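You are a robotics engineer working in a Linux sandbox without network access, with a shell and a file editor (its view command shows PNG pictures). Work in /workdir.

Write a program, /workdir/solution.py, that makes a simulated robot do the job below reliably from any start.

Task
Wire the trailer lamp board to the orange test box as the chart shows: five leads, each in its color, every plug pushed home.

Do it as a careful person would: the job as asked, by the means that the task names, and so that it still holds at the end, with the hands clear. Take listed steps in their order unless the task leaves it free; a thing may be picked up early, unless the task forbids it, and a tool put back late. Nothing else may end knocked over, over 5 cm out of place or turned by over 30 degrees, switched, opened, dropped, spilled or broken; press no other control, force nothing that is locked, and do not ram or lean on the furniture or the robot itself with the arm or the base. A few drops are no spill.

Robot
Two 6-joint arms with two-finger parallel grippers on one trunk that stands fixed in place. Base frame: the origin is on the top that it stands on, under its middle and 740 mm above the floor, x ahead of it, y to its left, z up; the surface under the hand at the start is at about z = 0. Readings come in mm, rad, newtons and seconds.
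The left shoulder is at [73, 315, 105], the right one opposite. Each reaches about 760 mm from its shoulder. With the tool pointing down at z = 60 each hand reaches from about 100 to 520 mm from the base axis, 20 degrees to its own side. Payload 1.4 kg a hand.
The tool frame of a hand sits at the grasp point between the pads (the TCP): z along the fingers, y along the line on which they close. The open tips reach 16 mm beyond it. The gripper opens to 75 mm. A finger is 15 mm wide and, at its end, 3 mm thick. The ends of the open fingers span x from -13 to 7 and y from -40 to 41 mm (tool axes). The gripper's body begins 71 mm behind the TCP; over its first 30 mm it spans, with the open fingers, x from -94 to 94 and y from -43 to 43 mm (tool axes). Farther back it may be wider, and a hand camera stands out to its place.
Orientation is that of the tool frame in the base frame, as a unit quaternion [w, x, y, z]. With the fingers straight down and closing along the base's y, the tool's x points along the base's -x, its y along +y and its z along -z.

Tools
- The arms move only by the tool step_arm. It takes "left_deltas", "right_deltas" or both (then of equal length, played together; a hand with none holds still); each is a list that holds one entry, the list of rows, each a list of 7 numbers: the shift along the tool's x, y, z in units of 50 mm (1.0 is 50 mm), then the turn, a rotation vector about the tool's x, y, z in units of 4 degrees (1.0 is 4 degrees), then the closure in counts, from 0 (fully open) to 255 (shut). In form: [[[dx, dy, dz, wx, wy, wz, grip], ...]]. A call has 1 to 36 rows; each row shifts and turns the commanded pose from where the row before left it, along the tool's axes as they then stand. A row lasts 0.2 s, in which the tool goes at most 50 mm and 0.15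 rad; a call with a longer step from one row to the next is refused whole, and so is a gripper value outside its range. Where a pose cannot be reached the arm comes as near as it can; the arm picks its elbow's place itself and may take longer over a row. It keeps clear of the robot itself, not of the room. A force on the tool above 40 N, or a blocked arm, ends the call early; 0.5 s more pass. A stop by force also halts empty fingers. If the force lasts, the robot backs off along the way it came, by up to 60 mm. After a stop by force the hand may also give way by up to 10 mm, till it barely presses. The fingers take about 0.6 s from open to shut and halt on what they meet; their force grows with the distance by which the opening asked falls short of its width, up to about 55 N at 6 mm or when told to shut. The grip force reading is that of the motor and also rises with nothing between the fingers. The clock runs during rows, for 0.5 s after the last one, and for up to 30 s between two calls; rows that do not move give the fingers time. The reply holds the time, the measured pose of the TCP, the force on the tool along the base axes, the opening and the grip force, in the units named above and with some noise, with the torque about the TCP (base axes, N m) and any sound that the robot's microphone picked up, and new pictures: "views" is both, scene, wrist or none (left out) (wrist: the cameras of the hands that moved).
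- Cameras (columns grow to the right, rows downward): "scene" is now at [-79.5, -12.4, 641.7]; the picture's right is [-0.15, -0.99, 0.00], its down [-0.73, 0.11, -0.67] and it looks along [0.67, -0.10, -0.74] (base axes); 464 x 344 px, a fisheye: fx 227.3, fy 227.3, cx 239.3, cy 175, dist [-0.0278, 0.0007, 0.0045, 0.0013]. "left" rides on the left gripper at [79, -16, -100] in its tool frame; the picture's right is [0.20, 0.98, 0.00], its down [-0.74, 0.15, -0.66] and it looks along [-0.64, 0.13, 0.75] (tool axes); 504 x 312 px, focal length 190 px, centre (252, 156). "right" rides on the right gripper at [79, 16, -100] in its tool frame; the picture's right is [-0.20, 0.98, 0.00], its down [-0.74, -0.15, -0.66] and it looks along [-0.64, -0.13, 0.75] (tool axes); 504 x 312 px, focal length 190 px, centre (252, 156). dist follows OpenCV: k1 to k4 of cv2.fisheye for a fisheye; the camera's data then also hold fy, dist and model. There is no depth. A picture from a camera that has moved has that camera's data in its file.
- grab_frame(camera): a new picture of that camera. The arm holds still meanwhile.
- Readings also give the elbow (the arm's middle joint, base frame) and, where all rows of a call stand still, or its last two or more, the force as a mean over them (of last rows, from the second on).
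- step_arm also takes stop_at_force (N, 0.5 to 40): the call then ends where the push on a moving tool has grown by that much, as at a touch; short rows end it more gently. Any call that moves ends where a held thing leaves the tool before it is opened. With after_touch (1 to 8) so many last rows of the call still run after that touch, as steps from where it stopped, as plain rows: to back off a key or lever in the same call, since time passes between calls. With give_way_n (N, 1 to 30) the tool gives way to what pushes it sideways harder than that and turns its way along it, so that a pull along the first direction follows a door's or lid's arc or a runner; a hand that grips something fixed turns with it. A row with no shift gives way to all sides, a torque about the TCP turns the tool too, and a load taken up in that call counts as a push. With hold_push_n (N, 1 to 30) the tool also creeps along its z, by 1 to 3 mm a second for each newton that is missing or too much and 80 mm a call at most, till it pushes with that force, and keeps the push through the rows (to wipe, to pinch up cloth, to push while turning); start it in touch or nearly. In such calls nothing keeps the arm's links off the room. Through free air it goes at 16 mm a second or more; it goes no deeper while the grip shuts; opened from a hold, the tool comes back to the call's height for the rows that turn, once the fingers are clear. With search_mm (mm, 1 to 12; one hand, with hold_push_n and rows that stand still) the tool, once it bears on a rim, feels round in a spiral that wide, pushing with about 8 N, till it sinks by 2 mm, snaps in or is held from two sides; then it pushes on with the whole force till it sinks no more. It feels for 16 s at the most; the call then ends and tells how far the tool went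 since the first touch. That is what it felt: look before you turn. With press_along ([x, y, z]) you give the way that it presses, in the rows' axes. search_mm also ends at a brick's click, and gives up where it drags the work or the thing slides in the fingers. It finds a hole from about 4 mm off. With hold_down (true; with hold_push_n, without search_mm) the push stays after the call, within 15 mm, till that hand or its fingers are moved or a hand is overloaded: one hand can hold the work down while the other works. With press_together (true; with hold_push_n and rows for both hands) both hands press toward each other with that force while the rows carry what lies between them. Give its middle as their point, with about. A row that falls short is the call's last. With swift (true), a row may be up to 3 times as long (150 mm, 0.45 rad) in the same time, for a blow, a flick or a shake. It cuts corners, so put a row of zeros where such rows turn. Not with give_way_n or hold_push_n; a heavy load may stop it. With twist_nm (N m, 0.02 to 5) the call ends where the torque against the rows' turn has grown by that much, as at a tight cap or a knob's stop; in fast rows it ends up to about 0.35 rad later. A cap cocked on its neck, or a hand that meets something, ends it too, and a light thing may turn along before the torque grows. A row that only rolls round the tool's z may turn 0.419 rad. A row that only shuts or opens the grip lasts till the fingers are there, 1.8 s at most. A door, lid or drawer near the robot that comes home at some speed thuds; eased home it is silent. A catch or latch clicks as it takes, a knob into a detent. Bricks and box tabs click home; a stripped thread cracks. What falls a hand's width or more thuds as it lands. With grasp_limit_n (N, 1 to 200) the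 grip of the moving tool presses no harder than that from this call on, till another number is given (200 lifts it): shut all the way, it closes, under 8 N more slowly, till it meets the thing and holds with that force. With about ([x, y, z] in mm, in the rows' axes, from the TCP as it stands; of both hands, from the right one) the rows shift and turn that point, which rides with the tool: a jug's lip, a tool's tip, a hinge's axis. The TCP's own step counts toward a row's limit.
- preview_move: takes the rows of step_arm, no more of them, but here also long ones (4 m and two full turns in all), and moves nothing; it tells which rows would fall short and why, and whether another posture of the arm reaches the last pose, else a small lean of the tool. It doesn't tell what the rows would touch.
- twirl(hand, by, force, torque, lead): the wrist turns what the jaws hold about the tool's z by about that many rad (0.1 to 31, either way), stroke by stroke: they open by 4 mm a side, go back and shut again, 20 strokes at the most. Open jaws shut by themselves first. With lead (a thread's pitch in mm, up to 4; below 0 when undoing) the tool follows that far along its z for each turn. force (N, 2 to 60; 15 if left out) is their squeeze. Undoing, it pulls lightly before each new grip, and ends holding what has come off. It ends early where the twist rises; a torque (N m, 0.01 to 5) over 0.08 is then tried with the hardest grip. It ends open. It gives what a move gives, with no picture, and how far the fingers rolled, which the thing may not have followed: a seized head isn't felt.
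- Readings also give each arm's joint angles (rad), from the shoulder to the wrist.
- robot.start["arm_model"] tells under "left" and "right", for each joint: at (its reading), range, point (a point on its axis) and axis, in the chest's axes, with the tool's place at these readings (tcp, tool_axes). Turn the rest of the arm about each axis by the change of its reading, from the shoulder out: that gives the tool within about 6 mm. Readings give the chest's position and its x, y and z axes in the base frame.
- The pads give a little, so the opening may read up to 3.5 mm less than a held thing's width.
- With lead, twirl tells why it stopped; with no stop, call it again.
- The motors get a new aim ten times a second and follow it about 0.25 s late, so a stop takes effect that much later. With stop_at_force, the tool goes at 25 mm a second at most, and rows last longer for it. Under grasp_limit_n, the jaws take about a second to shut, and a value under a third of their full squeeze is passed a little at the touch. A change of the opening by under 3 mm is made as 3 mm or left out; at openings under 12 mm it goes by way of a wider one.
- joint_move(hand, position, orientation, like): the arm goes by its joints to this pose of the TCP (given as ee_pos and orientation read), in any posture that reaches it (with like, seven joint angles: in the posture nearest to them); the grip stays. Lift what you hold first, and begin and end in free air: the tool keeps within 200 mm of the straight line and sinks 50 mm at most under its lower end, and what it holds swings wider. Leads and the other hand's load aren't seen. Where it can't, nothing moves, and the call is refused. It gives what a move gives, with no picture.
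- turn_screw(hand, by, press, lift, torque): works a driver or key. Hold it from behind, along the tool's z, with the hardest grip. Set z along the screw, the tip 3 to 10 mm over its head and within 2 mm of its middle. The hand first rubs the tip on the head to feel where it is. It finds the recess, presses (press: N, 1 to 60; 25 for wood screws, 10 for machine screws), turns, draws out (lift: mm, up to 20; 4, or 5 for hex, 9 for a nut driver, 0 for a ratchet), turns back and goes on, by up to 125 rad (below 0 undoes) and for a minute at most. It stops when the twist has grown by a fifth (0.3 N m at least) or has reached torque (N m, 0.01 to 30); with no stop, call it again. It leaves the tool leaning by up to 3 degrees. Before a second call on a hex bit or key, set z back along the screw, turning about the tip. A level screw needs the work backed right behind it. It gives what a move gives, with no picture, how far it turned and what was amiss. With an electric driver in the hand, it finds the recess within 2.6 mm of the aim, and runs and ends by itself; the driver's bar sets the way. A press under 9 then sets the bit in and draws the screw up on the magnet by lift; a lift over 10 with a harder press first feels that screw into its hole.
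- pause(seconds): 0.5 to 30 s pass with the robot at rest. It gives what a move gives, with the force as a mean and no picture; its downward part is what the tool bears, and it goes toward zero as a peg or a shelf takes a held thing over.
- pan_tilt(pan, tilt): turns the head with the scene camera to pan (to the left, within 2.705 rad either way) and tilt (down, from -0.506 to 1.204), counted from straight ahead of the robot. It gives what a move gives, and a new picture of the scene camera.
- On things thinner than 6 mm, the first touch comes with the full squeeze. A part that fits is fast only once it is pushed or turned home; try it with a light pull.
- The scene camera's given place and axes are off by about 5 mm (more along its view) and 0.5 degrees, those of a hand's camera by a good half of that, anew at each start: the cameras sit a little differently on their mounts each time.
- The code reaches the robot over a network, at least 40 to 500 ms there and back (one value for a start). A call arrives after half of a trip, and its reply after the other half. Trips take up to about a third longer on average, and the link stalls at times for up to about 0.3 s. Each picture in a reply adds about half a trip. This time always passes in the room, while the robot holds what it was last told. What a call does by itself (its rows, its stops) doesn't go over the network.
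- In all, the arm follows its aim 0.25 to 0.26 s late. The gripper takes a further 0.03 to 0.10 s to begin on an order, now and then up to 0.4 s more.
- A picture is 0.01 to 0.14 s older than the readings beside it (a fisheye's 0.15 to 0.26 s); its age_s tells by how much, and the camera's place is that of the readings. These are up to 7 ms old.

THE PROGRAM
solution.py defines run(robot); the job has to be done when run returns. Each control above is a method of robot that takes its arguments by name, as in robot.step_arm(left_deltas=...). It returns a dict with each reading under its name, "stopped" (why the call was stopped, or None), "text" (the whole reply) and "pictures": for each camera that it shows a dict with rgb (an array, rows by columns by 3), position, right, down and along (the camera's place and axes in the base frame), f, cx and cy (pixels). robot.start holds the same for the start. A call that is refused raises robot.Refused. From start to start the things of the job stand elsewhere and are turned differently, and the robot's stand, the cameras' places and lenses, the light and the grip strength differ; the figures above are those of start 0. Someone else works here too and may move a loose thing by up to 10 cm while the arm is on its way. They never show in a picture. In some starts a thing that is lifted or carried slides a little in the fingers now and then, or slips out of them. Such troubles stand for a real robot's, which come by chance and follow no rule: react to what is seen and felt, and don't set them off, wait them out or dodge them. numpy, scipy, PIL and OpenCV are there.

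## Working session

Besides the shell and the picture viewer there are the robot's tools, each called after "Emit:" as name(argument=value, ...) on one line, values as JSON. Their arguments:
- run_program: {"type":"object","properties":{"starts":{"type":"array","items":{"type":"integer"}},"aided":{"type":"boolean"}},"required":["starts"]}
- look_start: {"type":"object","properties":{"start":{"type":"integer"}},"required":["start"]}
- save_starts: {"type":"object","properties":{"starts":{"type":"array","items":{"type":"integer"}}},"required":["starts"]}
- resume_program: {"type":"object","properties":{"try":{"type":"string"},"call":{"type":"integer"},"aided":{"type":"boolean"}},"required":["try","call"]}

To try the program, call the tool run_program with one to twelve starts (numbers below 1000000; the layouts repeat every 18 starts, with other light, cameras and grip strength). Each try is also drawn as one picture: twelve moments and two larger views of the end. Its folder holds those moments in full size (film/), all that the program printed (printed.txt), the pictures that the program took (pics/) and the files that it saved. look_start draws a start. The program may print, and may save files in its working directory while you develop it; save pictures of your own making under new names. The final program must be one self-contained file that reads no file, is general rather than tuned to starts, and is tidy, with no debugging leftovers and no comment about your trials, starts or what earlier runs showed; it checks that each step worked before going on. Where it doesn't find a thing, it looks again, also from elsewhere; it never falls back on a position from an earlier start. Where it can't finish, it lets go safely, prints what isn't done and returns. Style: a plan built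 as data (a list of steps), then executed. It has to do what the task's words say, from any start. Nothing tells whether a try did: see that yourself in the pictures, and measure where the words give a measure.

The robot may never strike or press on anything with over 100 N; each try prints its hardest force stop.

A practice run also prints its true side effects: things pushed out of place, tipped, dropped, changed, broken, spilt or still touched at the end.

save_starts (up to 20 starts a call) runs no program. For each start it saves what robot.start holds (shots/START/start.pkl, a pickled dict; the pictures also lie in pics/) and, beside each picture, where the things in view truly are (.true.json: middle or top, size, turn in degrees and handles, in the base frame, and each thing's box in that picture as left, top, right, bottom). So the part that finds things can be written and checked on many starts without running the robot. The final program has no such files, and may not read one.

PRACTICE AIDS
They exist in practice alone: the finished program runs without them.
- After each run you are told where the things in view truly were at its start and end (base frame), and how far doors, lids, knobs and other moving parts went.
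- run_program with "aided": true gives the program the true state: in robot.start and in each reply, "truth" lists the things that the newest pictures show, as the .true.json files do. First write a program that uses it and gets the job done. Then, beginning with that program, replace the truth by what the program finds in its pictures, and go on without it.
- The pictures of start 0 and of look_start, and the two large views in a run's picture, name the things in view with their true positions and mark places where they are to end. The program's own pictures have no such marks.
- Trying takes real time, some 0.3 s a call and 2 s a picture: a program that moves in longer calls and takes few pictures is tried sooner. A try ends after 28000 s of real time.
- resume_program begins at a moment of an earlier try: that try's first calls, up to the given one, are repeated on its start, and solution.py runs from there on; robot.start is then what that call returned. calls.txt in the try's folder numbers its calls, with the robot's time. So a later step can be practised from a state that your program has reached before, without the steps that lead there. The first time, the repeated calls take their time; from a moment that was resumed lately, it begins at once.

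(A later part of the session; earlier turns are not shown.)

```bash
cd /workdir; cat src/c_plug.py src/d_hand.py
```

```text
# ---------------------------------------------------------------- plugs
# A plug's frame lies in the middle of the sleeve's front face, with z along the pin.

SLEEVE, RADIUS, PIN = 28.0, 6.5, 14.0
TAIL, CORD = np.array([0.0, 0.0, -38.0]), 330.0

# Log ratios red/green and blue/green against the bare table's, from the full colour to that with gloss or glare on it;
# how far each ratio may be off, the least brightness, and how sharply such a plug stands out from the table.
COLOURS = {
    "white": ((-0.18, 0.22), (-0.23, 0.27), (0.085, 0.12), 110, 1.8),
    "brown": ((0.30, -0.12), (0.15, 0.09), (0.10, 0.12), 45, 0.85),
    "yellow": ((0.02, -1.40), (-0.12, -0.62), (0.14, 0.24), 70, 1.4),
    "green": ((-1.05, -0.40), (-0.70, -0.20), (0.38, 0.32), 35, 1.15),
    "blue": ((-0.75, 0.98), (-0.55, 0.78), (0.36, 0.36), 45, 1.3),
}


def chroma(rgb):
    logs = np.log(np.maximum(rgb, 0, dtype=np.float32) + 4)
    return logs[..., [0, 2]] - logs[..., [1]]


def likeness(rgb, colour, table):
    """How much each pixel looks like a lead of this colour, from 0 to 1."""
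    full, pale, spread, least, _ = COLOURS[colour]
    smooth = cv2.GaussianBlur(rgb.astype(np.float32), (0, 0), 0.6)
    off, span = (chroma(smooth) - table - full) / spread, np.subtract(pale, full) / spread
    off = size(off - np.clip(off @ span / (span @ span), 0, 1)[..., None] * span)
    return (np.clip((smooth.max(2) - least) / 30 + 0.5, 0, 1) / (1 + off ** 4)).astype(np.float32)


def plug_edges():
    """Places on a plug's outline (along, across, toward the eye), their outward ways, weights and kinds."""
    edges = []
    for side in (1, -1):
        edges += [(along, side * RADIUS, 0, 0, side, 1.0, 0) for along in np.linspace(-25, -1.5, 10)]
        edges += [(along, side * radius, 0, 0, side, 0.5, 0) for along, radius in ((-32, 3.3), (-35, 2.9))]
        edges += [(0, side * RADIUS * np.sin(a), RADIUS * np.cos(a), 1, 0, 1.0, 1) for a in (0.3, 0.55, 0.8, 1.05)]
        edges += [(-SLEEVE, side * 6.2 * np.sin(a), 6.2 * np.cos(a), -1, 0, 1.0, 2) for a in (0.85, 1.1)]
        edges += [(along, side * 1.9, 0, 0, side, 0.8, 3) for along in (4, 6.5, 9, 11.5)]
    edges.append((PIN, 0, 0, 1, 0, 2.5, 3))
    return np.array(edges)


EDGES = plug_edges()


class PlugSight:
    """Scores poses of a plug of one colour against a picture."""

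    def __init__(self, picture, colour, table):
        self.picture, self.contrast = picture, COLOURS[colour][-1]
        rgb = picture.rgb.astype(np.float32)
        self.like = likeness(rgb, colour, table)
        metal = np.clip((rgb[..., 2] - 0.85 * np.exp(table[1] - table[0]) * rgb[..., 0] - 15) / 30, 0, 1)
        self.rgb, self.kinds = rgb, np.dstack([self.like, cv2.GaussianBlur(metal.astype(np.float32), (0, 0), 0.6)])

    def score(self, plugs, blur=1.0):
        along, across, toward, out_along, out_across, weight, kind = EDGES.T
        local = inv(self.picture.camera) @ plugs
        front, axis = local[:, None, :3, 3], local[:, None, :3, 2]
        side = unit(np.cross(axis, front))
        facing = np.sign(-(axis * front).sum(-1))
        toward = toward * np.where(kind == 2, facing, 1)
        points = front + along[:, None] * axis + across[:, None] * side + toward[..., None] * np.cross(axis, side)
        outward = out_along[:, None] * axis + out_across[:, None] * side
        pixels = self.picture.project(points, np.eye(4))
        way = self.picture.project(points + outward, np.eye(4)) - pixels
        scale = size(way)[..., None] + 1e-6
        way = blur * way / scale
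        step = size(sample(self.rgb, pixels + 0.8 * way) - sample(self.rgb, pixels - 0.8 * way))
        depth = np.where(kind[:, None] == 3, np.minimum(1.5 * scale / blur, 2.0), np.minimum(3.5 * scale / blur, 2.0))
        inner, outer = sample(self.kinds, pixels - depth * way), sample(self.kinds, pixels + 2.0 * way)
        inner, outer = [np.where(kind == 3, values[..., 1], values[..., 0]) for values in (inner, outer)]
        belongs = inner * (1 - np.where(kind == 1, 0.3, 0.9) * outer) * self.picture.holds(pixels)
        return (belongs * (0.3 + np.log1p(step / 20)) / 1.5) @ weight / weight.sum() / self.contrast

    def patch(self, plugs, along, across):
        """The likeness on a grid that lies along each plug and faces the camera."""
        local = inv(self.picture.camera) @ plugs
        front, axis = local[:, None, :3, 3], local[:, None, :3, 2]
        grid = np.array(list(product(along, across)))
        pixels = self.picture.project(front + grid[:, :1] * axis + grid[:, 1:] * unit(np.cross(axis, front)), np.eye(4))
        return (sample(self.like, pixels) * self.picture.holds(pixels)).reshape(-1, len(along), len(across))

    def credit(self, plugs):
        """How much each looks like a whole plug: solid, wider than its tail, with a cord behind it and none in front."""
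        solid = self.patch(plugs, np.linspace(-24, -7, 6), (-3.5, 0, 3.5)).mean((1, 2))
        beside = self.patch(plugs, np.linspace(-36, 6, 8), (-11, 11)).mean((1, 2))
        cord = self.patch(plugs, (-34, -39, -44, -49), np.linspace(-6, 6, 7)).max(2).mean(1)
        ahead = self.patch(plugs, (19, 22, 25, 28), np.linspace(-5, 5, 7)).max(2).mean(1)
        return np.clip(solid, 0, 1) ** 2 * (1 - beside) * (0.6 + 0.4 * cord) * (1 - 0.5 * ahead)

    def lying(self, height, allowed):
        """All plugs that lie level at a height and on allowed places, each with its score, the best first."""
        picture = self.picture
        thick = cv2.distanceTransform((self.like > 0.4).astype(np.uint8), cv2.DIST_L2, 5)
        rows, columns = np.nonzero((thick == cv2.dilate(thick, np.ones((5, 5)))) & (thick > 1.9))
        if not len(rows):
            return []
        points = picture.on_level(np.c_[columns, rows] + 0.5, height)
        radii = thick[rows, columns] * apply(inv(picture.camera), points)[:, 2] / picture.f
        heading, slide, shift = np.reshape(np.meshgrid(rad(np.arange(0, 360, 8)), np.arange(4, 25, 3), (-2, 0, 2)), (3, -1))
        ways = about(2, heading) @ about(1, np.pi / 2) @ pose(np.c_[0 * slide, shift, slide])
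        found, tried, kept = [], [], []
        for point in points[(radii > 3.3) & (radii < 13) & (size(points - picture.camera[:3, 3]) < 380) & allowed(points)]:
            if any(size(point - other) < 9 for other in tried):
                continue
            tried.append(point)
            starts = pose(point) @ ways
            scores = self.score(starts, 2.0) * self.credit(starts)
            if scores.max() > 0.17:
                plug, score = fit_plug([self], starts[scores.argmax()], (0, 2, 3, 0.12, 0, 0), pull=0.002)
                found.append((score * self.credit(plug[None])[0], plug))
        for score, plug in sorted(found, key=lambda item: -item[0]):
            if score > 0.3 and not any(overlap(plug, other) for _, other in kept):
                kept.append((score, plug))
        return kept


def fit_plug(sights, guess, spread, pull=0.01):
    """The plug's pose that suits some pictures best; spread: shifts along and turns about the guess's x, y and z."""
    def poses(x):
        return guess @ pose(x[:, :3] * spread[:3], x[:, 3:] * spread[3:])

    def score(x, blur):
        return np.mean([sight.score(poses(x), blur) for sight in sights], 0)

    x = np.zeros(6)
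    for blur, width in ((2.0, 1.0), (1.0, 0.25)):
        x, _ = maximise(lambda x: score(x, blur) - pull * size(x) ** 2, x, [width] * 6, rounds=7)
    return poses(x[None])[0], score(x[None], 1.0)[0]


def middle(plug):
    return apply(plug, [0, 0, -SLEEVE / 2])


def overlap(plug, other):
    body = [[0, 0, -6], [0, 0, -14], [0, 0, -22]]
    return size(apply(plug, body)[:, None] - apply(other, body)).min() < 9.5


# ---------------------------------------------------------------- hands

HAND_BALLS = np.array([[1, 0, 8, 10], [-6, 0, -10, 20], [-16, 0, -36, 29], [-8, 24, -76, 24], [-8, -24, -76, 24],
                       [-78, 24, -76, 24], [-78, -24, -76, 24], [-44, 0, -70, 42], [-80, 0, -104, 20],
                       [-44, 0, -125, 33], [-44, 0, -166, 36], [25, 0, -123, 12], [55, 0, -119, 16], [90, 0, -110, 30]])
BACKLASH = rad([0.12, 0.05, 0.02, 0.03, 0.07, 0.05])
STIFFNESS = np.array([45, 45, 50, 17, 12, 8]) * 1000
JOINT_SETS = np.array(list(product((0, 1), repeat=6)))


class Hand:
    """One arm with its gripper and camera. Poses are true ones: corrected for the joints' offsets and the foot's place."""

    def __init__(self, robot, side):
        self.robot, self.side, self.chain = robot, side, Chain(robot.start, side)
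        self.offsets, self.foot, self.grip = np.zeros(6), np.eye(4), 0
        self.heading, self.bias = np.zeros(6), np.zeros((2, 6))
        self.hold = self.kind = self.table = self.lit = None
        self.seated = 0
        self.q = self.aim = np.array(robot.start[f"{side}_joint angles"])[Chain.JOINTS]
        self.note(robot.start)
        data = robot.start["pictures"][side]
        self.mount = inv(self.pose) @ frame(data["position"], data["right"], data["down"], data["along"])
        self.relax()

    def note(self, reply):
        self.reply = reply
        self.reading = np.array(reply[f"{self.side}_joint angles"])[Chain.JOINTS]
        self.q = np.clip(self.q, self.reading - BACKLASH, self.reading + BACKLASH)
        self.opening = reply[f"{self.side}_opening"]
        return reply

    def forward(self, q):
        return self.foot @ self.chain.forward(q + self.offsets)

    @property
    def pose(self):
        return self.forward(self.q)

    def joints(self, T):
        return self.chain.inverse(inv(self.foot) @ T, self.offsets)

    def balls(self, q):
        """Centres and radii of balls that cover the hand and then the arm."""
        links, points = [self.foot @ link for link in self.chain.shifts(q + self.offsets)], self.chain.points
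        share = np.linspace(0, 1, 5)[:, None]
        parts = [apply(links[5] @ self.chain.rest, HAND_BALLS[:, :3]), apply(links[3], points[4:5]),
                 apply(links[2], points[3] + share * (points[2] - points[3])),
                 apply(links[1], points[2] + share[1:] * (points[1] - points[2]))]
        return np.concatenate(parts, -2), np.r_[HAND_BALLS[:, 3], 38, [42] * 9]

    def friction(self, q):
        """How far each joint trails its aim, going up and going down."""
        reach = size((apply(self.chain.forward(q), self.chain.wrist) - self.chain.base)[:2])
        return self.bias + [[1], [-1]] * (BACKLASH + rad([0.33, max(0.3, reach / 320 - 0.2), 0.82, 0.9, 0.65, 0.52]))

    def send(self, rows, **options):
        """Plays rows of shift (mm) and turn (rad), counting plugs that are heard to snap in or pop out; gives the reason if they were cut short."""
        rows = [[*(row[:3] / 50), *(row[3:] / rad(4)), self.grip] for row in np.asarray(rows, float)]
        for first in range(0, len(rows), 36):
            part = np.array(rows[first:first + 36]).tolist()
            reply = self.note(self.robot.step_arm(**{f"{self.side}_deltas": [part]}, **options))
            heard = reply["text"].partition("heard:")[2]
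            self.seated += heard.count("snap") - heard.count("pop")
            if reply["stopped"] or "out of reach" in reply["text"]:
                self.relax()
                return reply["stopped"] or "out of reach"
        return None

    def relax(self):
        """Sets the arm's aim to where it is."""
        self.aim, self.heading = self.reading, np.zeros(6)
        T = self.chain.forward(self.aim)
        with suppress(self.robot.Refused):
            self.note(self.robot.joint_move(hand=self.side, position=T[:3, 3].tolist(), like=self.reply[f"{self.side}_joint angles"],
                                            orientation=np.roll(Rotation.from_matrix(T[:3, :3]).as_quat(), 1).tolist()))

    def follow(self, path, pace=25, free=True, load=0):
        """Goes through joint angles, leading each joint by its friction; in free air it learns that friction."""
        aims, last = [self.aim], self.q
        for q in path:
            moving = np.abs(q - last) > rad(0.03)
            self.heading = np.where(moving, np.sign(q - last), self.heading)
            up, down = self.friction(q)
            aim = q + load + (up + down) / 2 + np.where(moving, 0.5, 0.3) * self.heading * (up - down)
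            aim = np.clip(aim, *(self.chain.limits + [0.01, -0.01]).T)
            ends = self.chain.forward(np.linspace(aims[-1], aim, 9))
            change = inv(ends[:-1]) @ ends[1:]
            count = 8 * max(size(change[:, :3, 3]).max(), 300 * size(turn_of(change)).max()) / pace
            aims += list(np.linspace(aims[-1], aim, int(count) + 2)[1:])
            last = q
        poses = self.chain.forward(np.array(aims + aims[-1:] * (3 if len(aims) > 5 else 1)))
        change = inv(poses[:-1]) @ poses[1:]
        self.aim = aims[-1]
        if len(path) > 1:
            self.q = path[-2]
        stopped = self.send(np.c_[change[:, :3, 3], turn_of(change)])
        if stopped:
            raise Trouble(f"the {self.side} arm was stopped: {stopped}")
        LOG[-1].update(aim=self.aim, goal=last, side=self.side, q=self.q, pace=pace, free=free)  #dev
        if free and pace > 12:
            self.bias = 0.5 * self.bias
        elif free:
            used = moving & (self.heading == [[1], [-1]])
            self.bias = np.clip(self.bias + 0.7 * used * (last - self.q), -rad(1), rad(1))

    def press(self, T, force, point=(0, 0, 15), pace=4):
        """Goes to a pose in which a point of the hand bears down with about this force, leading the soft joints to suit."""
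        levers = (apply(self.forward(self.q + 1e-3 * np.eye(6)), point) - apply(self.pose, point))[:, 2] / 1e-3
        self.line(T, pace, free=False, load=-force * levers / STIFFNESS)

    def line(self, T, pace=12, free=True, load=0):
        """Goes straight to a pose."""
        start = self.pose
        shift, turn = T[:3, 3] - start[:3, 3], turn_of(inv(start) @ T)
        share = np.linspace(0, 1, int(max(size(shift) / 12, size(turn) / 0.1)) + 2)[1:, None]
        path, room = self.joints(pose(share * shift) @ start @ pose(turn=share * turn))
        if room.min() < 0:
            raise Trouble(f"the {self.side} hand can't reach its goal")
        self.follow(path, pace, free, load)

    def settle(self, T, point=(0, 0, 12), within=1.2):
        """Brings a point of the hand to its place at the pose T, by those joints that do it most exactly."""
        def miss(q):
            now = self.forward(q)
            return np.concatenate([apply(T, point) - apply(now, point), 25 * turn_of(T @ inv(now))], -1)

        for _ in range(6):
            error = miss(self.q)
            TRACE.append(size(error))  #dev
            if size(error) < within:
                break
            levers = (error - miss(self.q + 1e-3 * np.eye(6))).T / 1e-3
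            used = levers * JOINT_SETS[:, None, :]
            across = np.swapaxes(used, 1, 2)
            steps = np.linalg.solve(across @ used + 200 * np.eye(6), across @ error[:, None])[..., 0]
            left = size(steps @ levers.T - error) ** 2 + (used ** 2).sum((1, 2)) * rad(0.12) ** 2
            if left.argmin() == 0:
                break
            self.follow([self.q + steps[left.argmin()]], pace=12)
        say('   settle', np.array(TRACE), ''); TRACE.clear()  #dev
        if size(miss(self.q)) > 9:
            raise Trouble(f"something holds the {self.side} hand back")

    def open_to(self, width):
        self.grip = round(255 * (1 - width / 75))
        self.send(np.zeros((2, 6)))

    def look(self):
        self.send(np.zeros((1, 6)), views="wrist")
        pictures = self.reply.get("pictures") or self.robot.grab_frame(camera=self.side)["pictures"]
        return Picture(pictures[self.side], self.pose @ self.mount, self.q)

    def sight(self, colour):
        return PlugSight(self.look(), colour, self.table)
```

```bash
cd /workdir; cat src/e_bench.py
```

```text
# ---------------------------------------------------------------- the bench

CHART = {"white": "GROUND", "brown": "TAIL", "yellow": "LEFT", "green": "RIGHT", "blue": "BACKUP"}

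# The sockets' labels, with their places along the row (mm to the left).
BOX_SOCKETS = {"GROUND": 100, "TAIL": 50, "LEFT": 0, "RIGHT": -50, "BACKUP": -100}
BOARD_SOCKETS = {"LEFT": 150, "BACKUP": 70, "GROUND": 0, "TAIL": -70, "RIGHT": -150}

TRUNK = np.array([-50.0, 0.0])
GENTLY = 14  # mm a row


class Panel:
    """A row of five sockets. Its frame lies under the middle one, x away from the labels, y along the row."""

    def __init__(self, name, orange, height, labels, solids):
        self.name, self.orange, self.height, self.solids = name, orange, height, solids
        self.labels, self.row = list(labels), np.array([[0, y, height] for y in labels.values()], float)
        self.place = self.pattern = None

    def frame(self, place=None):
        x, y, turn = self.place if place is None else place
        return pose([x, y, 0], [0, 0, turn])

    def sockets(self, place=None):
        return apply(self.frame(place), self.row)

    def under(self, points):
        """Whether the panel's level top is under these points."""
        low, high = np.array(self.solids[0])[:, :2]
        return box_distance(apply(inv(self.frame()), points)[..., :2], low, np.minimum(high, [35, 999])) < 0

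    def rings(self, picture, reach):
        """The empty sockets of this panel that a picture shows within some reach of their expected places."""
        sockets = self.sockets()
        rings = find_rings(picture, self.height, sockets.min(0) - reach - 12, sockets.max(0) + reach + 12)
        if not len(rings):
            return rings
        around = picture.project(rings[:, None] + [[0, 14, 0], [0, -14, 0], [14, 0, 0]])
        redness = np.median(sample(picture.rgb[..., 0] * 1.0 - picture.rgb[..., 2], around), 1)
        return rings[(redness > 70) == self.orange]

    def whole_row(self, picture):
        """Pixels of all five sockets by their number, known by their spacing; empty if one is missing."""
        rings, length = self.rings(picture, 90), self.row[0, 1] - self.row[-1, 1]
        for first, last in permutations(rings, 2):
            if abs(size(first - last) / length - 1) < 0.15 and first[1] > last[1]:
                gaps = size((first + last) / 2 + (self.row[:, 1:2] * (first - last) / length)[:, None] - rings)
                if gaps.min(1).max() < 0.04 * length:
                    return dict(enumerate(picture.project(rings[gaps.argmin(1)])))
        return {}

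    def seen(self, picture, reach=16):
        """Pixels of the sockets that are seen near their expected places, by their number."""
        rings = self.rings(picture, reach)
        gaps = size(rings[:, None] - self.sockets())
        return {gap.argmin(): pixel for gap, pixel in zip(gaps, picture.project(rings)) if gap.min() < reach}

    def marks(self, picture, margin=0, turn=0.0):
        """The light and dark marks on the panel's top and a margin round it, as from above, and where the picture shows them."""
        low, high = np.array(self.solids[0])
        grid = level_grid(self.height, low - margin, np.minimum(high, [30, 999, 999]) + margin, 1.5)
        pixels = picture.project(grid, inv(self.frame(self.place + [0, 0, turn])) @ picture.camera)
        grey = sample(picture.rgb.mean(2), pixels)
        return np.clip((grey - cv2.GaussianBlur(grey, (0, 0), 3)) / 25, -1, 1), picture.holds(pixels)

    def learn(self, pictures):
        """Keeps the pattern of the labels and, as they are all alike, more faintly of the rings."""
        marks, shown = zip(*[self.marks(picture) for picture in pictures])
        self.pattern = np.ma.median(np.ma.array(marks, mask=~np.array(shown)), 0).filled(0).astype(np.float32)
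        self.pattern[-27:] *= 0.5

    def moved(self, picture, reach=120):
        """Whether the panel's pattern shows elsewhere, and more of its rings there than here; if so, that becomes its place."""
        turns = rad(np.arange(-21, 22, 1.5))
        scores = np.array([cv2.matchTemplate(np.multiply(*self.marks(picture, reach, turn)), self.pattern, cv2.TM_CCORR)
                           for turn in turns]) / np.sum(self.pattern ** 2)
        turn, row, column = np.unravel_index(scores.argmax(), scores.shape)
        old, rings = self.place, len(self.seen(picture, 6))
        self.place = old + [0, 0, turns[turn]]
        self.place[:2] = apply(self.frame(), [1.5 * row - reach, 1.5 * column - reach, 0])[:2]
        self.stats = scores.max(), size(self.sockets() - self.sockets(old)).max(), rings, len(self.seen(picture, 6))  #dev
        if scores.max() < 0.33 or size(self.sockets() - self.sockets(old)).max() < 9 or len(self.seen(picture, 8)) <= rings:
            self.place = old
        return self.place is not old


class Bench:
    """What is known of the two hands and the things between them."""

    def __init__(self, robot):
        self.robot = robot
        self.left, self.right = self.hands = Hand(robot, "left"), Hand(robot, "right")
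        self.box = Panel("test box", True, 48.5, BOX_SOCKETS, [([-52, -130, 0], [29, 130, 48])])
        self.board = Panel("lamp board", False, 39.0, BOARD_SOCKETS,
                           [([-39, -210, 0], [77, 210, 39]), ([35, -210, 0], [77, 210, 92]), ([135, -250, 0], [290, 250, 275])])
        self.panels = self.box, self.board
        self.plugged, self.last_seen, self.missed, self.last_way = {}, {}, [], UP
        self.colour = self.edges = None

    @property
    def state(self):
        """How the left and the right hand hold the lead at hand and how many of its ends are set; None till the panels are known."""
        return None if self.box.pattern is None else (self.left.kind, self.right.kind, len(self.own_sockets()))

    @property
    def popped(self):
        """Whether a plug has been heard to come out that still counts as set."""
        return len(self.plugged) > self.left.seated + self.right.seated

    def other(self, hand):
        return self.right if hand is self.left else self.left

    def seats(self, colour):
        return [(panel, panel.labels.index(CHART[colour])) for panel in self.panels]

    def own_sockets(self):
        """Panel and number of the sockets in which the lead at hand is set."""
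        return [seat for seat, colour in self.plugged.items() if colour == self.colour]

    def other_leads(self):
        """Where the other leads that are still loose were seen."""
        return [place for colour, place in self.last_seen.items() if colour != self.colour and colour not in self.plugged.values()]

    def slack(self, hand, T):
        """How much cord is to spare with a hand at some poses, where the lead's other end is held or set."""
        other = self.other(hand)
        anchors = [panel.sockets()[index] + 70 * UP for panel, index in self.own_sockets()]
        anchors += [apply(other.pose @ other.hold, TAIL)] if other.kind else []
        if not (anchors and hand.kind):
            return np.full(T.shape[:-2], CORD)
        return CORD - size(apply(T @ hand.hold, TAIL) - anchors[0])

    def on_table(self, points):
        """How far inside the table's outline some points are."""
        return -(points[..., :2] @ self.edges[:, :2].T + self.edges[:, 2]).max(-1)

    def off_panels(self, points):
        """Distance of points from the trunk, the panels, the chart and the plugs set so far."""
        gaps = [size(points[..., :2] - TRUNK) - 85]
        for panel in self.panels:
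            if panel.place is not None:
                local = apply(inv(panel.frame()), points)
                gaps += [box_distance(local, low, high) for low, high in panel.solids]
                gaps += [box_distance(local - panel.row[index], [-7, -7, 0], [7, 7, 45])
                         for owner, index in self.plugged if owner is panel]
        return np.min(gaps, 0)

    def over_cords(self, hand, q):
        """Distance of the arm from the space in which the cords of plugs that are set may stand."""
        centres, radii = hand.balls(q)
        gaps = [box_distance(centres - panel.sockets()[index], [-60, -60, -200], [60, 60, 75]) for panel, index in self.plugged]
        return (np.min(gaps + [centres[..., 2]], 0) - radii).min(-1)

    def clearance(self, hand, q, first=0):
        """Distance of the arm from the things on the bench, leaving out its first balls, and of the hand from its arm."""
        centres, radii = hand.balls(q)
        count = len(HAND_BALLS)
        own = size(centres[..., :count, None, :] - centres[..., None, -4:, :]) - radii[:count, None] - 66
        feet = [box_distance(centres[..., :count, :] - arm.chain.base, [-50, -50, 0], [50, 50, 130]) - radii[:count] - 22 for arm in self.hands]
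        free = np.minimum(centres[..., 2], self.off_panels(centres))
        return np.min([(free - radii)[..., first:].min(-1), own.min((-1, -2)), np.min(feet, (0, -1))], 0)

    def apart(self, hand, q, other_q=None, first=0):
        """Distance between the arms, leaving out the first balls of each against those of the other."""
        other = self.other(hand)
        (centres, radii), (others, _) = hand.balls(q), other.balls(other.q if other_q is None else other_q)
        radii[len(HAND_BALLS):] += 22
        gaps = size(centres[..., :, None, :] - others[..., None, :, :]) - radii[:, None] - radii
        gaps[..., :first, :first] = np.inf
        return gaps.min((-1, -2))

    def travel(self, hand, goal, margin=30, pace=30):
        """Goes to joint angles, straight or by the shortest detour that keeps clear."""
        def shortfall(routes):
            share = np.linspace(0, 1, 12)[:, None]
            q = (routes[:, :-1, None] * (1 - share) + routes[:, 1:, None] * share).reshape(len(routes), -1, 6)
            T = hand.forward(q)
            tips = T[..., :3, 3]
            gone = np.cumsum(size(np.diff(tips, axis=1, prepend=tips[:, :1])), 1)
            lack = 0
            for room in (self.clearance(hand, q), self.apart(hand, q), self.over_cords(hand, q), self.slack(hand, T)):
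                need = np.minimum(room[:, :1] + 0.3 * gone, room[:, -1:] + 0.3 * (gone[:, -1:] - gone))
                lack = lack + np.maximum(np.minimum(need, margin) - room - 2, 0).max(1)
            return 100 * lack + gone[:, -1] + 60 * size(np.diff(q, axis=1)).sum(1), lack

        def routes(vias):
            vias = np.clip(vias.reshape(-1, 2, 6), *(hand.chain.limits + [0.08, -0.08]).T)
            return np.concatenate([np.tile(hand.q, (len(vias), 1, 1)), vias, np.tile(goal, (len(vias), 1, 1))], 1)

        if self.slack(hand, hand.forward(goal)) < min(self.slack(hand, hand.pose), 0) - 20:
            raise Trouble(f"the cord is too short for the {hand.side} hand's way")
        vias = np.linspace(hand.q, goal, 4)[1:3].ravel()
        if shortfall(routes(vias))[1][0] > 0:
            vias, _ = maximise(lambda tries: -shortfall(routes(tries))[0], vias, [0.25] * 12, rounds=7, count=150)
        if shortfall(routes(vias))[1][0] > margin / 2:
            raise Trouble(f"the {hand.side} arm finds no free way")
        hand.follow(routes(vias)[0, 1:], pace)

    def back_off(self, hand):
        """A short move back along the fingers or, where there is no room for it, toward the most room."""
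        q, reach = hand.joints(backed(hand.pose, 45))
        q = np.vstack([hand.q, q, np.clip(hand.q + RANDOM.normal(0, 0.04, (300, 6)), *hand.chain.limits.T)])
        room = np.minimum(self.clearance(hand, q), self.apart(hand, q))
        hand.follow([q[1 if reach > 0.05 and room[1] > min(room[0], 15) else room.argmax()]], pace=GENTLY)

    def inspect(self, picture):
        """Follows a panel that has been moved and forgets plugs that have come out; tells whether all is as it was."""
        changes = [panel.name for panel in self.panels if panel.moved(picture)]
        for seat in [(panel, index) for panel in self.panels for index in panel.seen(picture, 8)]:
            if self.popped and seat in self.plugged:
                changes.append(self.plugged.pop(seat))
        if changes: say('CHANGES', changes, [p.place * [1, 1, 57.3] for p in self.panels])  #dev
        return not changes

    def park(self, hand, backing=0):
        """Takes a hand out of the way; gently, if a cord that the other hand holds could be caught on it."""
        side = np.sign(hand.chain.base[1])
        rest = hand.joints(leaning(hand.chain.base + [170, side * 150, 190], side * rad(42), rad(25)))[0]
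        if size(rest - hand.q) > 0.1:
            for _ in range(backing):
                self.back_off(hand)
            self.travel(hand, rest, pace=GENTLY if self.other(hand).kind else 35)


def leaning(position, heading, lean, roll=0.0):
    """Fingers down, but leaning toward a heading; with no roll the camera is on the low side."""
    return pose(position) @ about(2, heading) @ about(1, np.pi - lean) @ about(2, roll)


def in_clear_view(hand, T, points):
    """Whether the camera of a hand at the pose T has these points in its picture and beyond its own fingers."""
    x, y, z = np.moveaxis(apply(inv(T @ hand.mount), points), -1, 0)
    return (np.abs(x) < 1.15 * z) & (y > -0.68 * z) & (y < 0.45 * np.abs(x) - 0.32 * z) & (y < 0.5 * z)


# ---------------------------------------------------------------- finding the panels and the arms' errors

def head_view(bench, pan):
    """The head camera's picture, and a function that gives the pixels of points."""
    bench.robot.pan_tilt(pan=pan, tilt=1.0)
    bench.robot.pause(seconds=0.5)
    data = bench.robot.grab_frame(camera="scene")["pictures"]["scene"]
    camera = frame(data["position"], data["right"], data["down"], data["along"])
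    lens = np.array([[data["f"], 0, data["cx"]], [0, data.get("fy", data["f"]), data["cy"]], [0, 0, 1]])

    def project(points):
        local = apply(inv(camera), points.reshape(-1, 3))
        pixels = cv2.fisheye.distortPoints((local[:, :2] / np.maximum(local[:, 2:], 1))[None], lens, np.array(data["dist"]))
        return pixels.reshape(points.shape[:-1] + (2,))

    return data["rgb"], project


def table_edges(rgb, project):
    """Lines round all that has the colour of the table between the arms."""
    grid = level_grid(0, (-150, -900), (800, 1100), 5)
    colours = chroma(cv2.GaussianBlur(sample(rgb, project(grid)), (0, 0), 1))
    alike = size(colours - np.median(colours[size(grid - [60, 0, 0]) < 90], 0)) < 0.11
    _, labels, stats, _ = cv2.connectedComponentsWithStats(cv2.morphologyEx(alike.astype(np.uint8), cv2.MORPH_OPEN, np.ones((5, 5))))
    return ConvexHull(grid[(labels > 0) & (stats[labels, cv2.CC_STAT_AREA] > 300)][:, :2]).equations


def spot_box(bench):
    """Rough place of the orange box, from the head camera, which also shows the table's edges."""
    for pan in (0.2, -0.3, 0.7):
        rgb, project = head_view(bench, pan)
        bench.edges = table_edges(rgb, project)
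        grid = level_grid(bench.box.height, (40, -400), (560, 650), 2)
        hue, saturation, value = cv2.split(cv2.cvtColor(sample(rgb, project(grid)), cv2.COLOR_RGB2HSV))
        orange = ((hue > 12) & (hue < 44) & (saturation > 0.67) & (value > 90)).astype(np.uint8)
        outlines, _ = cv2.findContours(cv2.morphologyEx(orange, cv2.MORPH_CLOSE, np.ones((5, 5))), cv2.RETR_EXTERNAL, cv2.CHAIN_APPROX_NONE)
        for outline in outlines:
            corners = cv2.boxPoints(cv2.minAreaRect(outline))[:, ::-1] * 2 + grid[0, 0, :2]
            short, long = sorted(np.diff(corners[:3], axis=0), key=size)
            if 230 < size(long) < 300 and 65 < size(short) < 130:
                turn = np.arctan(-long[0] / long[1])
                return np.r_[corners.mean(0) + (size(short) / 2 - 29) * np.array([np.cos(turn), np.sin(turn)]), turn]
    raise Trouble("the orange test box is not in sight")


def survey_poses(bench, hand, count):
    """Well spread joint angles from which a hand's camera sees both rows of sockets."""
    sockets = np.vstack([panel.sockets() for panel in bench.panels])
    position = sockets.mean(0) * [1, 1, 0] + RANDOM.uniform([-200, -300, 120], [80, 300, 220], (30000, 3))
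    outward = np.arctan2(*(position - hand.chain.base).T[1::-1])
    heading, lean, roll = RANDOM.uniform([-0.9, 0.1, -1.9], [0.9, 1.1, 1.9], (30000, 3)).T
    T = leaning(position, outward + heading, lean, roll)
    q, room = hand.joints(T)
    sight = (T @ hand.mount)[:, None, :3, 3] - sockets
    seen = in_clear_view(hand, T, sockets) & (sight[..., 2] / size(sight) ** 2 > 1 / 480)
    worth = seen.sum(1) + 3 * seen.reshape(-1, 2, 5).all(2).sum(1)
    good = np.flatnonzero((room > 0.15) & (worth > 3))
    good = good[(bench.clearance(hand, q[good]) > 45) & (bench.apart(hand, q[good]) > 60)]
    chosen = [good[np.argmax(worth[good] - size(sight[good]).max(1) / 1000)]]
    while len(chosen) < count:
        novelty = size((q[good, None] - q[chosen]) * [2, 1.5, 1.5, 1, 1, 0.6]).min(1)
        chosen.append(good[np.argmax(novelty * worth[good])])
    route = [chosen.pop(0)]
    while chosen:
        route.append(chosen.pop(np.argmin(size(q[chosen] - q[route[-1]]))))
    return q[route]


def adjust(bench, views):
    """Fits both arms' errors and the panels' places to the rings seen; each view has a little play of its own."""
    spread = np.r_[0.012, 0.012, 0.012, 0.06, 0.06, 0.06, 12, 6, 3, 0.012, 0.012, 0.004, 0.004, 0.004]
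    mounts = [hand.mount for hand in bench.hands]

    def misses(x):
        arms, places, plays = x[:28].reshape(2, 14), x[28:34].reshape(2, 3), x[34:].reshape(-1, 6)
        bench.box.place, bench.board.place = places
        sockets = {panel: panel.sockets() for panel in bench.panels}
        result = [(arms / spread).ravel(), plays.ravel() / 0.0015]
        for hand, mount, arm in zip(bench.hands, mounts, arms):
            hand.offsets = arm[:6]
            hand.foot = pose(hand.chain.base + arm[6:9], [*arm[9:11], 0]) @ pose(-hand.chain.base)
            hand.mount = pose([7, 0, 16], arm[11:]) @ pose([-7, 0, -16]) @ mount
            own = [n for n, view in enumerate(views) if view[0] is hand]
            for n, camera in zip(own, hand.forward([views[n][1].q for n in own] + plays[own]) @ hand.mount):
                _, picture, rows = views[n]
                picture.camera = camera
                result += [(picture.project(sockets[panel][list(row)]) - list(row.values())).ravel() / 0.12
                           for panel, row in rows.items() if row]
        return np.concatenate(result)

    x = np.r_[np.zeros(28), bench.box.place, bench.board.place, np.zeros(6 * len(views))]
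    for loss in ("linear", "soft_l1"):
        x = least_squares(misses, x, x_scale="jac", loss=loss, f_scale=2, max_nfev=6).x
    say(np.round(x[:28].reshape(2, 14) * np.r_[[57.3] * 6, 1, 1, 1, [57.3] * 5], 1).tolist(), 'play', np.degrees(x[34:].std()).round(2))  #dev
    return np.abs(misses(x))


def table_colour(bench, pictures):
    """The chroma of the bare table round the box."""
    points = apply(bench.box.frame(), level_grid(0, (-200, -400), (100, 400), 10).reshape(-1, 3))
    points = points[(points[:, 0] < bench.box.place[0] - 80) | (np.abs(points[:, 1] - bench.box.place[1]) > 250)]
    colours = np.vstack([sample(p.rgb, p.project(points)[None])[0, p.holds(p.project(points))] for p in pictures])
    return np.median(chroma(colours[colours.max(1) > 90]), 0)


def calibrate(bench):
    """Finds the panels, and by their sockets the errors of both arms and their cameras."""
    bench.box.place = bench.board.place = None
    for hand in bench.hands:
        hand.offsets, hand.foot = np.zeros(6), np.eye(4)
        hand.follow(reaching(hand, hand.pose[:3, 3] * [1, 1, 0] + 190 * UP)[0], pace=30)
        bench.park(hand)
    bench.box.place = spot_box(bench)
    bench.board.place = bench.box.place + np.r_[115 * bench.box.frame()[:2, 0], 0]
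    views = []
    for hand in bench.hands:
        pictures = []
        for q in survey_poses(bench, hand, 10):
            with suppress(Trouble):
                bench.travel(hand, q, margin=50, pace=40)
            pictures.append(hand.look())
            views.append((hand, pictures[-1], {panel: panel.whole_row(pictures[-1]) for panel in bench.panels}))
        hand.mount = place_by_fingers(pictures, hand.mount, hand.opening)
        bench.park(hand)
    first = adjust(bench, views)
    views = [(hand, picture, {panel: panel.seen(picture) for panel in bench.panels}) for hand, picture, _ in views]
    misses = adjust(bench, views)
    counts = [sum(len(rows[panel]) for owner, _, rows in views if owner is hand) for hand in bench.hands for panel in bench.panels]
    say('fit', first.mean().round(2), counts)  #dev
    if max(first.mean(), misses.mean()) > 1 or min(counts) < 5:
        raise Trouble("the pictures of the sockets don't agree")
    for panel in bench.panels:
        panel.learn([picture for _, picture, _ in views])
    for hand in bench.hands:
        hand.table = table_colour(bench, [picture for owner, picture, _ in views if owner is hand])
    say('rings', [sum(map(len, rows.values())) for h, p, rows in views], 'miss', misses.mean().round(2), misses.max().round(1), 'box', bench.box.place * [1, 1, 57.3], 'board', bench.board.place * [1, 1, 57.3], 'table', [(h.table * 100).round() for h in bench.hands])  #dev
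    STORE['views'] = [(h.side, p, {k.name: r for k, r in rows.items()}) for h, p, rows in views]  #dev
```

```bash
cd /workdir; cat src/f_grasp.py src/h_run.py
```

```text
# ---------------------------------------------------------------- ways to hold a plug
# A hold is the plug's pose in the tool frame; its angle is that of the pin, from the fingers' way toward the camera.

HOIST = 520.0

# A hand's way to a plug that it takes from the back: from the camera's side, so that the fingers' backs push the cord away.
APPROACH = pose([[12, 0, -50], [18, 0, -8], [0, 0, 0]])


def finger_span(z):
    """Where a finger begins and ends along the tool's x."""
    return np.interp(z, [-38, 15.3], [-50, -5.7]), np.interp(z, [-68, -5.7, 15.3], [12, 7.3, 6.1])


def finger_rim():
    z = np.linspace(-30, 15.3, 90)
    back, front = finger_span(z)
    x = np.r_[back, np.linspace(back[-1], front[-1], 24), front]
    return np.c_[x, 0 * x, np.r_[z, [15.3] * 24, z]]


def hand_shape(opening):
    """Centres and radii of balls that follow the fingers closely, and then the rest of the hand."""
    z = 14.5 - np.cumsum([0, 3, 3.5, 4, 4.5, 5, 6, 7, 8, 9, 10, 11])
    radius = np.interp(z, [-68, -40, -20, 0, 16], [9, 7.5, 4.5, 2.5, 1.5])
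    back, front = finger_span(z)
    balls = [np.c_[x, side * (opening / 2 + radius), z, radius]
             for side in (1, -1) for x in np.linspace(back + radius, front - radius, 5)]
    balls = np.vstack(balls + [HAND_BALLS[3:]])
    return balls[:, :3], balls[:, 3]


def hold_across(angle, by_pin, depth=6.0):
    """A hold across the pin or the sleeve, the fingertips reaching so deep past the axis, and the length that is held."""
    turn, way = about(1, angle), -np.sign(np.sin(angle))
    across, _, along = apply(inv(turn), finger_rim()).T
    axis = (way * across).max() - depth
    crossing = along[np.abs(way * across - axis) < 0.6]
    if by_pin:
        front = along[np.abs(way * across - axis) < RADIUS].min() - 2.5
        return turn @ pose([way * axis, 0, front]), front + PIN - crossing.min()
    return turn @ pose([way * axis, 0, crossing.max() + 11]), min(np.ptp(crossing), SLEEVE - 11)


def hold_behind(angle):
    return pose([-1, 0, 8]) @ about(1, angle) @ pose([0, 0, 18.5])


def angle_of(hold):
    return np.arctan2(hold[0, 2], hold[2, 2])


def plan_pick(bench, hand, plug, by_pin):
    """The cost and hand pose of the best way to take a lying plug."""
    level = pose(plug[:3, 3]) @ about(2, np.arctan2(plug[1, 2], plug[0, 2])) @ about(1, np.pi / 2)
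    tilt, ways = rad(np.arange(-24, 25, 4)), []
    balls, radii = hand_shape(24)
    for angle in rad(np.r_[55:135:5, -55:-135:-5]):
        hold, length = hold_across(angle, by_pin)
        T = level @ about(2, tilt + np.pi * (angle > 0)) @ inv(hold)
        (q, room), (_, room_above) = hand.joints(T), hand.joints(raised(T, 45))
        fingers = (bench.off_panels(apply(raised(T, 4), balls)) - radii).min(1)
        forearm = size(hand.balls(q)[0][:, len(HAND_BALLS) + 1:, :2] - TRUNK).min(1) - 160
        clearance = np.minimum(bench.clearance(hand, q, 3), forearm)
        cost = (100 * short(np.minimum(room, room_above), 0.1) + short(clearance, 8) + 2 * short(clearance, 0) + 3 * short(fingers, 3)
                + 60 * short(-q[:, 2], -2.55)
                + 2 * short(length, 10) + (tilt / rad(8)) ** 2 + (np.cos(angle) / 0.5) ** 2 + 30 * by_pin * short(-np.cos(angle), -0.15))
        if bench.other(hand).kind:
            cost += 0.5 * short(bench.apart(hand, q), 25) + 6 * (angle > 0)
        ways.append((cost.min(), T[cost.argmin()]))
    return min(ways, key=lambda way: way[0])


def clutter(bench, eyes, points):
    """How far the lines of sight through some points are from ending on bare table."""
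    rays = unit(points - eyes)
    lengths = (points[:, 2:] - [0, 45, 90]) / np.maximum(-rays[:, 2:], 0.2)
    behind = points[:, None] + lengths[..., None] * rays[:, None]
    bases = np.min([size(behind[..., :2] - hand.chain.base[:2]) for hand in bench.hands], 0)
    return 20 * short(-rays[:, 2], 0.7) + 0.05 * short(np.minimum(bench.off_panels(behind), bases - 70).min(1), 45)


def plan_meeting(bench, hold, place):
    """The right hand's pose and the left hand's roll round the plug, for passing it on near a place."""
    giver, taker = bench.right, bench.left
    rolls = rad(np.arange(0, 361, 10))
    (own, own_radii), (other, other_radii) = hand_shape(14), hand_shape(30)
    margin = np.where(own_radii > 10, 8, 0)[:, None] + np.where(other_radii > 10, 8, 0)
    links = giver.hold @ about(2, rolls) @ inv(hold)
    gaps = np.min([(size(own[:, None] - apply(links @ offset, other)[:, None]) - own_radii[:, None] - other_radii - margin).min((1, 2))
                   for offset in APPROACH], 0)
    sleeve = apply(giver.hold, [0, 0, -18])
    rays = unit(sleeve - (links @ APPROACH[1] @ taker.mount)[:, :3, 3])
    in_sight = (size(np.cross(own - sleeve, rays[:, None])) - own_radii).min(1)
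    roll_costs = 2 * short(gaps, 7) + 0.15 * short(in_sight, 12)

    def poses(x):
        return leaning(x[:, :3], *x[:, 3:6].T)

    def worth(x):
        given = poses(x)
        plug = given @ giver.hold
        taken = plug @ about(2, x[:, 6]) @ inv(hold)
        (q, room), (taker_q, taker_room) = giver.joints(given), taker.joints(taken)
        room = np.min([room, taker_room, giver.joints(backed(given, 45))[1], taker.joints(taken @ APPROACH[0])[1]], 0)
        cost = (100 * short(room, 0.2) + np.interp(x[:, 6] % (2 * np.pi), rolls, roll_costs)
                + (size((plug[:, :3, 3] - place) / [70, 70, 40])) ** 2 + 2 * taken[:, 2, 1] ** 2 + 20 * short(-given[:, 2, 2], 0.45)
                + clutter(bench, (taken @ taker.mount)[:, :3, 3], plug[:, :3, 3]) + 0.3 * size((q - giver.q)[:, 3:]) ** 2
                + np.interp(bench.slack(giver, given), [-200, 80, 130, CORD], [60, 0, 0, 10]))
        best = np.argsort(cost)[:400]
        q, taker_q, total = q[best], taker_q[best], np.full(len(x), 1e4)
        total[best] = (cost[best] + short(bench.apart(taker, taker_q, q, first=len(HAND_BALLS)), 25)
                       + 0.3 * sum(short(bench.clearance(hand, angles), 50) + short(bench.over_cords(hand, angles), 20)
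                                   for hand, angles in ((giver, q), (taker, taker_q))))
        return -total

    outward = np.arctan2(*(place - giver.chain.base)[1::-1])
    x = np.r_[place, outward, 0, 0, 0] + RANDOM.uniform([-90, -60, -30, -2.2, 0, -3.2, 0], [60, 60, 30, 2.2, 1.4, 3.2, 6.3], (30000, 7))
    ways = [maximise(worth, guess, [25, 25, 15, 0.15, 0.15, 0.15, 0.15], rounds=6) for guess in x[np.argsort(-worth(x))[:4]]]
    best, score = max(ways, key=lambda way: way[1])
    given = poses(best[None])[0]; plug = given @ giver.hold; taken = plug @ about(2, best[6]) @ inv(hold)  #dev
    say('   meet', round(np.degrees(angle_of(giver.hold))), 'cost', np.round([-w[1] for w in ways], 1), plug[:3, 3].round(), 'roll', np.degrees(best[6]).round(), 'pin', plug[:3, 2], 'giver', given[:3, 2], 'taker', taken[:3, 2])  #dev
    if score < -55:
        raise Trouble("the hands can't meet with the plug held like this")
    return poses(best[None])[0], best[6]


def reaching(hand, points):
    """Joint angles that bring a hand to some points, and their room: the fingers as near to straight down as can be,
    and rolled so that the cord of a plug held from the back falls clear of them."""
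    points = np.atleast_2d(points)
    outward = np.arctan2(*(points - hand.chain.base).T[1::-1])
    q, room = hand.joints(leaning(points[:, None], outward[:, None], rad(np.arange(0, 100, 5)), rad(-70) * (hand.kind == "back")))
    room = np.minimum(room, q[..., 2] - 0.45)
    chosen = np.arange(len(points)), np.minimum(room, 0.15).argmax(1)
    return q[chosen], room[chosen]


def aloft(hand, place):
    """Joint angles with which a lead hangs free of the bench, as near over a place as the arm reaches."""
    outward = (place - hand.chain.base) * [1, 1, 0]
    return reaching(hand, hand.chain.base + unit(outward) * np.clip(size(outward), 300, 480) + HOIST * UP)[0][0]


def bench_spots(bench):
    spots = level_grid(RADIUS, (-10, -700), (600, 900), 35).reshape(-1, 3)
    reach = np.min([size(spots - hand.chain.base) for hand in bench.hands], 0)
    for panel in bench.panels:
        spots[panel.under(spots), 2] += panel.height
    return spots[(reach > 110) & (reach < 590) & (bench.off_panels(spots) > 5) & (bench.on_table(spots) > 0)]


def bare(bench, points):
    """Distance of points on the table from its edges, the panels, the arms' feet and the other leads that lie about."""
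    gaps = [size((points - hand.chain.base)[..., :2]) - 80 for hand in bench.hands]
    gaps += [size(points - other - [60, 0, 0]) - 70 for other in bench.other_leads()]
    return np.min(gaps + [bench.off_panels(points), bench.on_table(points)], 0)


def open_ground(bench, hand):
    """A spot near a hand round which a lead can fall flat on the table."""
    spots = bench_spots(bench)
    room = np.minimum(bench.on_table(spots), bench.off_panels(spots))
    return spots[np.argmin(short(room, 180) + 0.2 * size((spots - hand.pose[:3, 3])[:, :2])
                           + 5 * short(90, np.abs(size(spots - hand.chain.base) - 390)))]


def plan_laying(bench, hand):
    """Where a hanging plug is let down for the right hand to take, and joint angles that swing down round that spot,
    so that the plug topples and trails, and then slacken the cord. A way that has just failed is not taken again."""
    x, y, heading, height = RANDOM.uniform([20, -450, -np.pi, 100], [480, 150, np.pi, 200], (6000, 4)).T
    spot, way = np.c_[x, y, 0 * x], about(2, heading)[:, :3, 0]
    length = 320 if hand.kind == "back" else 360
    swing = np.linspace(0, np.arccos(height / length), 7)[..., None]
    arc = spot + length * (np.sin(swing) * way + np.cos(swing) * UP)
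    path = np.concatenate([[spot + 410 * UP], arc, [arc[-1] - 50 * way]])
    (high, high_room), (far, far_room), (low, low_room) = [reaching(hand, path[n]) for n in (0, -2, -1)]
    strip = bare(bench, spot[:, None] + np.array([-40, 0, 60])[:, None] * way[:, None])
    cost = (100 * short(np.min([high_room, far_room, low_room], 0), 0.12) + 0.15 * short(strip, 110).max(1) + 0.04 * height
            + ((size(spot - bench.right.chain.base) - 330) / 50) ** 2 + (size(path[-1] - bench.box.frame()[:3, 3]) / 250) ** 2
            + 0.2 * sum(short(bench.clearance(hand, q), 35) + short(bench.over_cords(hand, q), 20) for q in (high, far, low))
            + 6 * np.exp(-(size(way - bench.last_way) / 0.5) ** 2) + RANDOM.random(len(x)))
    if hand is bench.left:
        cost += 0.1 * short(bench.apart(hand, low, reaching(bench.right, spot + 50 * UP)[0]), 100)
    best = cost.argmin()
    bench.last_way = way[best]
    say('   laying', cost.min().round(1), spot[best, :2].round(), np.degrees(heading[best]).round(), path[-1, best].round(), strip[best].min().round())  #dev
    return spot[best], reaching(hand, path[:, best])[0]


def plan_waiting(bench, poses):
    """Joint angles at which the right hand holds its end of the lead while the left hand goes through some poses."""
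    hand, tails = bench.right, apply(poses @ bench.left.hold, TAIL)
    x = RANDOM.uniform([-280, -280, 60, -0.5, 0, -2], [150, 100, 170, 0.5, 0.6, 2], (8000, 6))
    position = tails[-1] * [1, 1, 0] + x[:, :3]
    T = leaning(position, np.arctan2(*(position - hand.chain.base).T[1::-1]) + x[:, 3], x[:, 4], x[:, 5])
    q, room = hand.joints(T)
    cords = tails - apply(T @ hand.hold, TAIL)[:, None]
    cost = (100 * short(room, 0.15) + 0.3 * short(CORD - size(cords).max(1), 90) + size(q - hand.q) ** 2
            + 4 * (unit(cords[:, -1]) * (T @ hand.hold)[:, :3, 2]).sum(1) + 0.2 * short(tails[:, 1].min() - position[:, 1], 60))
    best = np.argsort(cost)[:1000]
    q = q[best]
    cost = cost[best] + 0.3 * (short(bench.clearance(hand, q), 40) + short(bench.over_cords(hand, q), 20)
                               + short(bench.apart(hand, (q + hand.q) / 2), 40)
                               + sum(short(bench.apart(hand, q, other), 55) for other in bench.left.joints(poses)[0]))
    say('   waiting', cost.min().round(1), position[best[cost.argmin()]].round(), size(cords[best[cost.argmin()]]).round())  #dev
    return q[cost.argmin()]


def upright(position, turn=0.0):
    """A plug with its pin down."""
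    return pose(position) @ about(2, turn) @ about(1, np.pi)


def plan_insertion(bench, hand, hold, socket):
    """The turn about the vertical with which a held plug is best set in a socket, and how high above it can be reached."""
    turns, heights = rad(np.arange(-180, 180, 5)), np.arange(0, 101, 20)
    T = upright(socket, turns) @ inv(hold)
    q, room = hand.joints(np.array([raised(T, height) for height in heights]))
    room = np.minimum.accumulate(room)
    sight_lines = socket + np.linspace(0.2, 0.8, 7)[:, None, None] * ((raised(T, PIN) @ hand.mount)[:, :3, 3] - socket)
    outward = np.arctan2(*(socket - hand.chain.base)[1::-1])
    cost = (100 * short(room[3], 0.2) + 10 * short(room[-1], 0.1) + 0.5 * short(bench.clearance(hand, q[0], 2), 25)
            + short(bench.off_panels(sight_lines).min(0), 9) - 2 * np.cos(turns - outward))
    best = cost.argmin()
    say('   insertion cost', cost.min().round(1), 'turn', np.degrees(turns[best]).round(), 'outward', np.degrees(outward).round(), heights[max(np.sum(room[:, best] > 0.05) - 1, 0)])  #dev
    return turns[best], heights[max(np.sum(room[:, best] > 0.05) - 1, 0)]


# ---------------------------------------------------------------- the job

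# The way of one lead. A step is due when the state is as given: how the left hand and the right hand hold the lead,
# and how many of its ends are set. Further steps for the same state are taken only if the ones before failed.
ROUTE = [
    *[((None, None, 0), take_lead)] * 2, ((None, None, 0), fetch_lead),
    (("cord", None, 0), drop_left), ((None, "cord", 0), drop_right),
    ((None, "sleeve", 0), move_lead),
    *[(("sleeve", None, 0), take_other_end)] * 4, (("sleeve", None, 0), drop_left),
    (("sleeve", "pin", 0), drop_left),
    *[((None, "pin", 0), hand_over)] * 3, ((None, "pin", 0), drop_right),
    *[(("back", None, 0), take_other_end)] * 4, (("back", None, 0), drop_left),
    *[(("back", "pin", 0), insert)] * 2, (("back", "pin", 0), drop_left),
    *[((None, "pin", 1), hand_over)] * 3, ((None, "pin", 1), drop_right),
    (("back", None, 1), insert), (("back", None, 1), review_hold), (("back", None, 1), insert), (("back", None, 1), drop_left),
    ((None, None, 1), take_loose_end), ((None, None, 1), unplug),
]
ROUNDS = 5
IDLE = (None, None, 0)
PREPARATION = [(None, None, calibrate)] * 3 + [(None, IDLE, survey_leads)]


def make_plan(bench):
    """Steps of (colour, state, action): the leads on the right first, near leads before those beyond them; then a check,
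    and all that again for what is still missing."""
    places = {colour: bench.last_seen.get(colour, np.array([900, 900, 0])) for colour in CHART}
    order = sorted(CHART, key=lambda colour: (places[colour][1] > bench.box.place[1], places[colour][0]))
    wiring = [(colour, state, action) for colour in order for state, action in ROUTE * ROUNDS]
    return wiring + [(None, IDLE, check_wiring)] + wiring + [(None, IDLE, withdraw)] * 3


def take_stock(bench):
    """After a trouble: hands that hold nothing open and withdraw."""
    for hand in bench.hands:
        hand.send(np.zeros((1, 6)))
        if hand.kind and not grips(hand, hand.kind):
            bench.last_seen[bench.colour] = hand.pose[:3, 3] * [1, 1, 0]
            hand.kind = None
    for hand in bench.hands:
        if not hand.kind:
            with suppress(Trouble):
                release(bench, hand)


def execute(bench, steps):
    for colour, state, action in steps:
        try:
            if colour != bench.colour:
                for hand in bench.hands:
                    if hand.kind:
                        put_down(bench, hand)
                bench.colour = colour
            if state == bench.state:
                say('STEP', colour, state, action.__name__, round(bench.left.reply['time_s'])); save(bench, f's{len(LOG)}')  #dev
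                action(bench)
        except (Trouble, bench.robot.Refused, ValueError, IndexError) as trouble:
            print(f"{action.__name__}: {trouble}")
            say('TROUBLE', trouble, '' if isinstance(trouble, Trouble) else traceback.format_exc())  #dev
            take_stock(bench)


def run(robot):
    bench = Bench(robot)
    execute(bench, PREPARATION)
    save(bench, 'cal')  #dev
    if bench.state:
        execute(bench, make_plan(bench))
    missing = [f"the {colour} plug in {CHART[colour]} of the {panel.name}"
               for colour in CHART for panel, index in bench.seats(colour) if (panel, index) not in bench.plugged]
    print("Not done: " + "; ".join(missing) if missing else "All five leads are wired.")
    say('END', len(bench.plugged), bench.left.reply['time_s'], round(time.process_time()))  #dev
```

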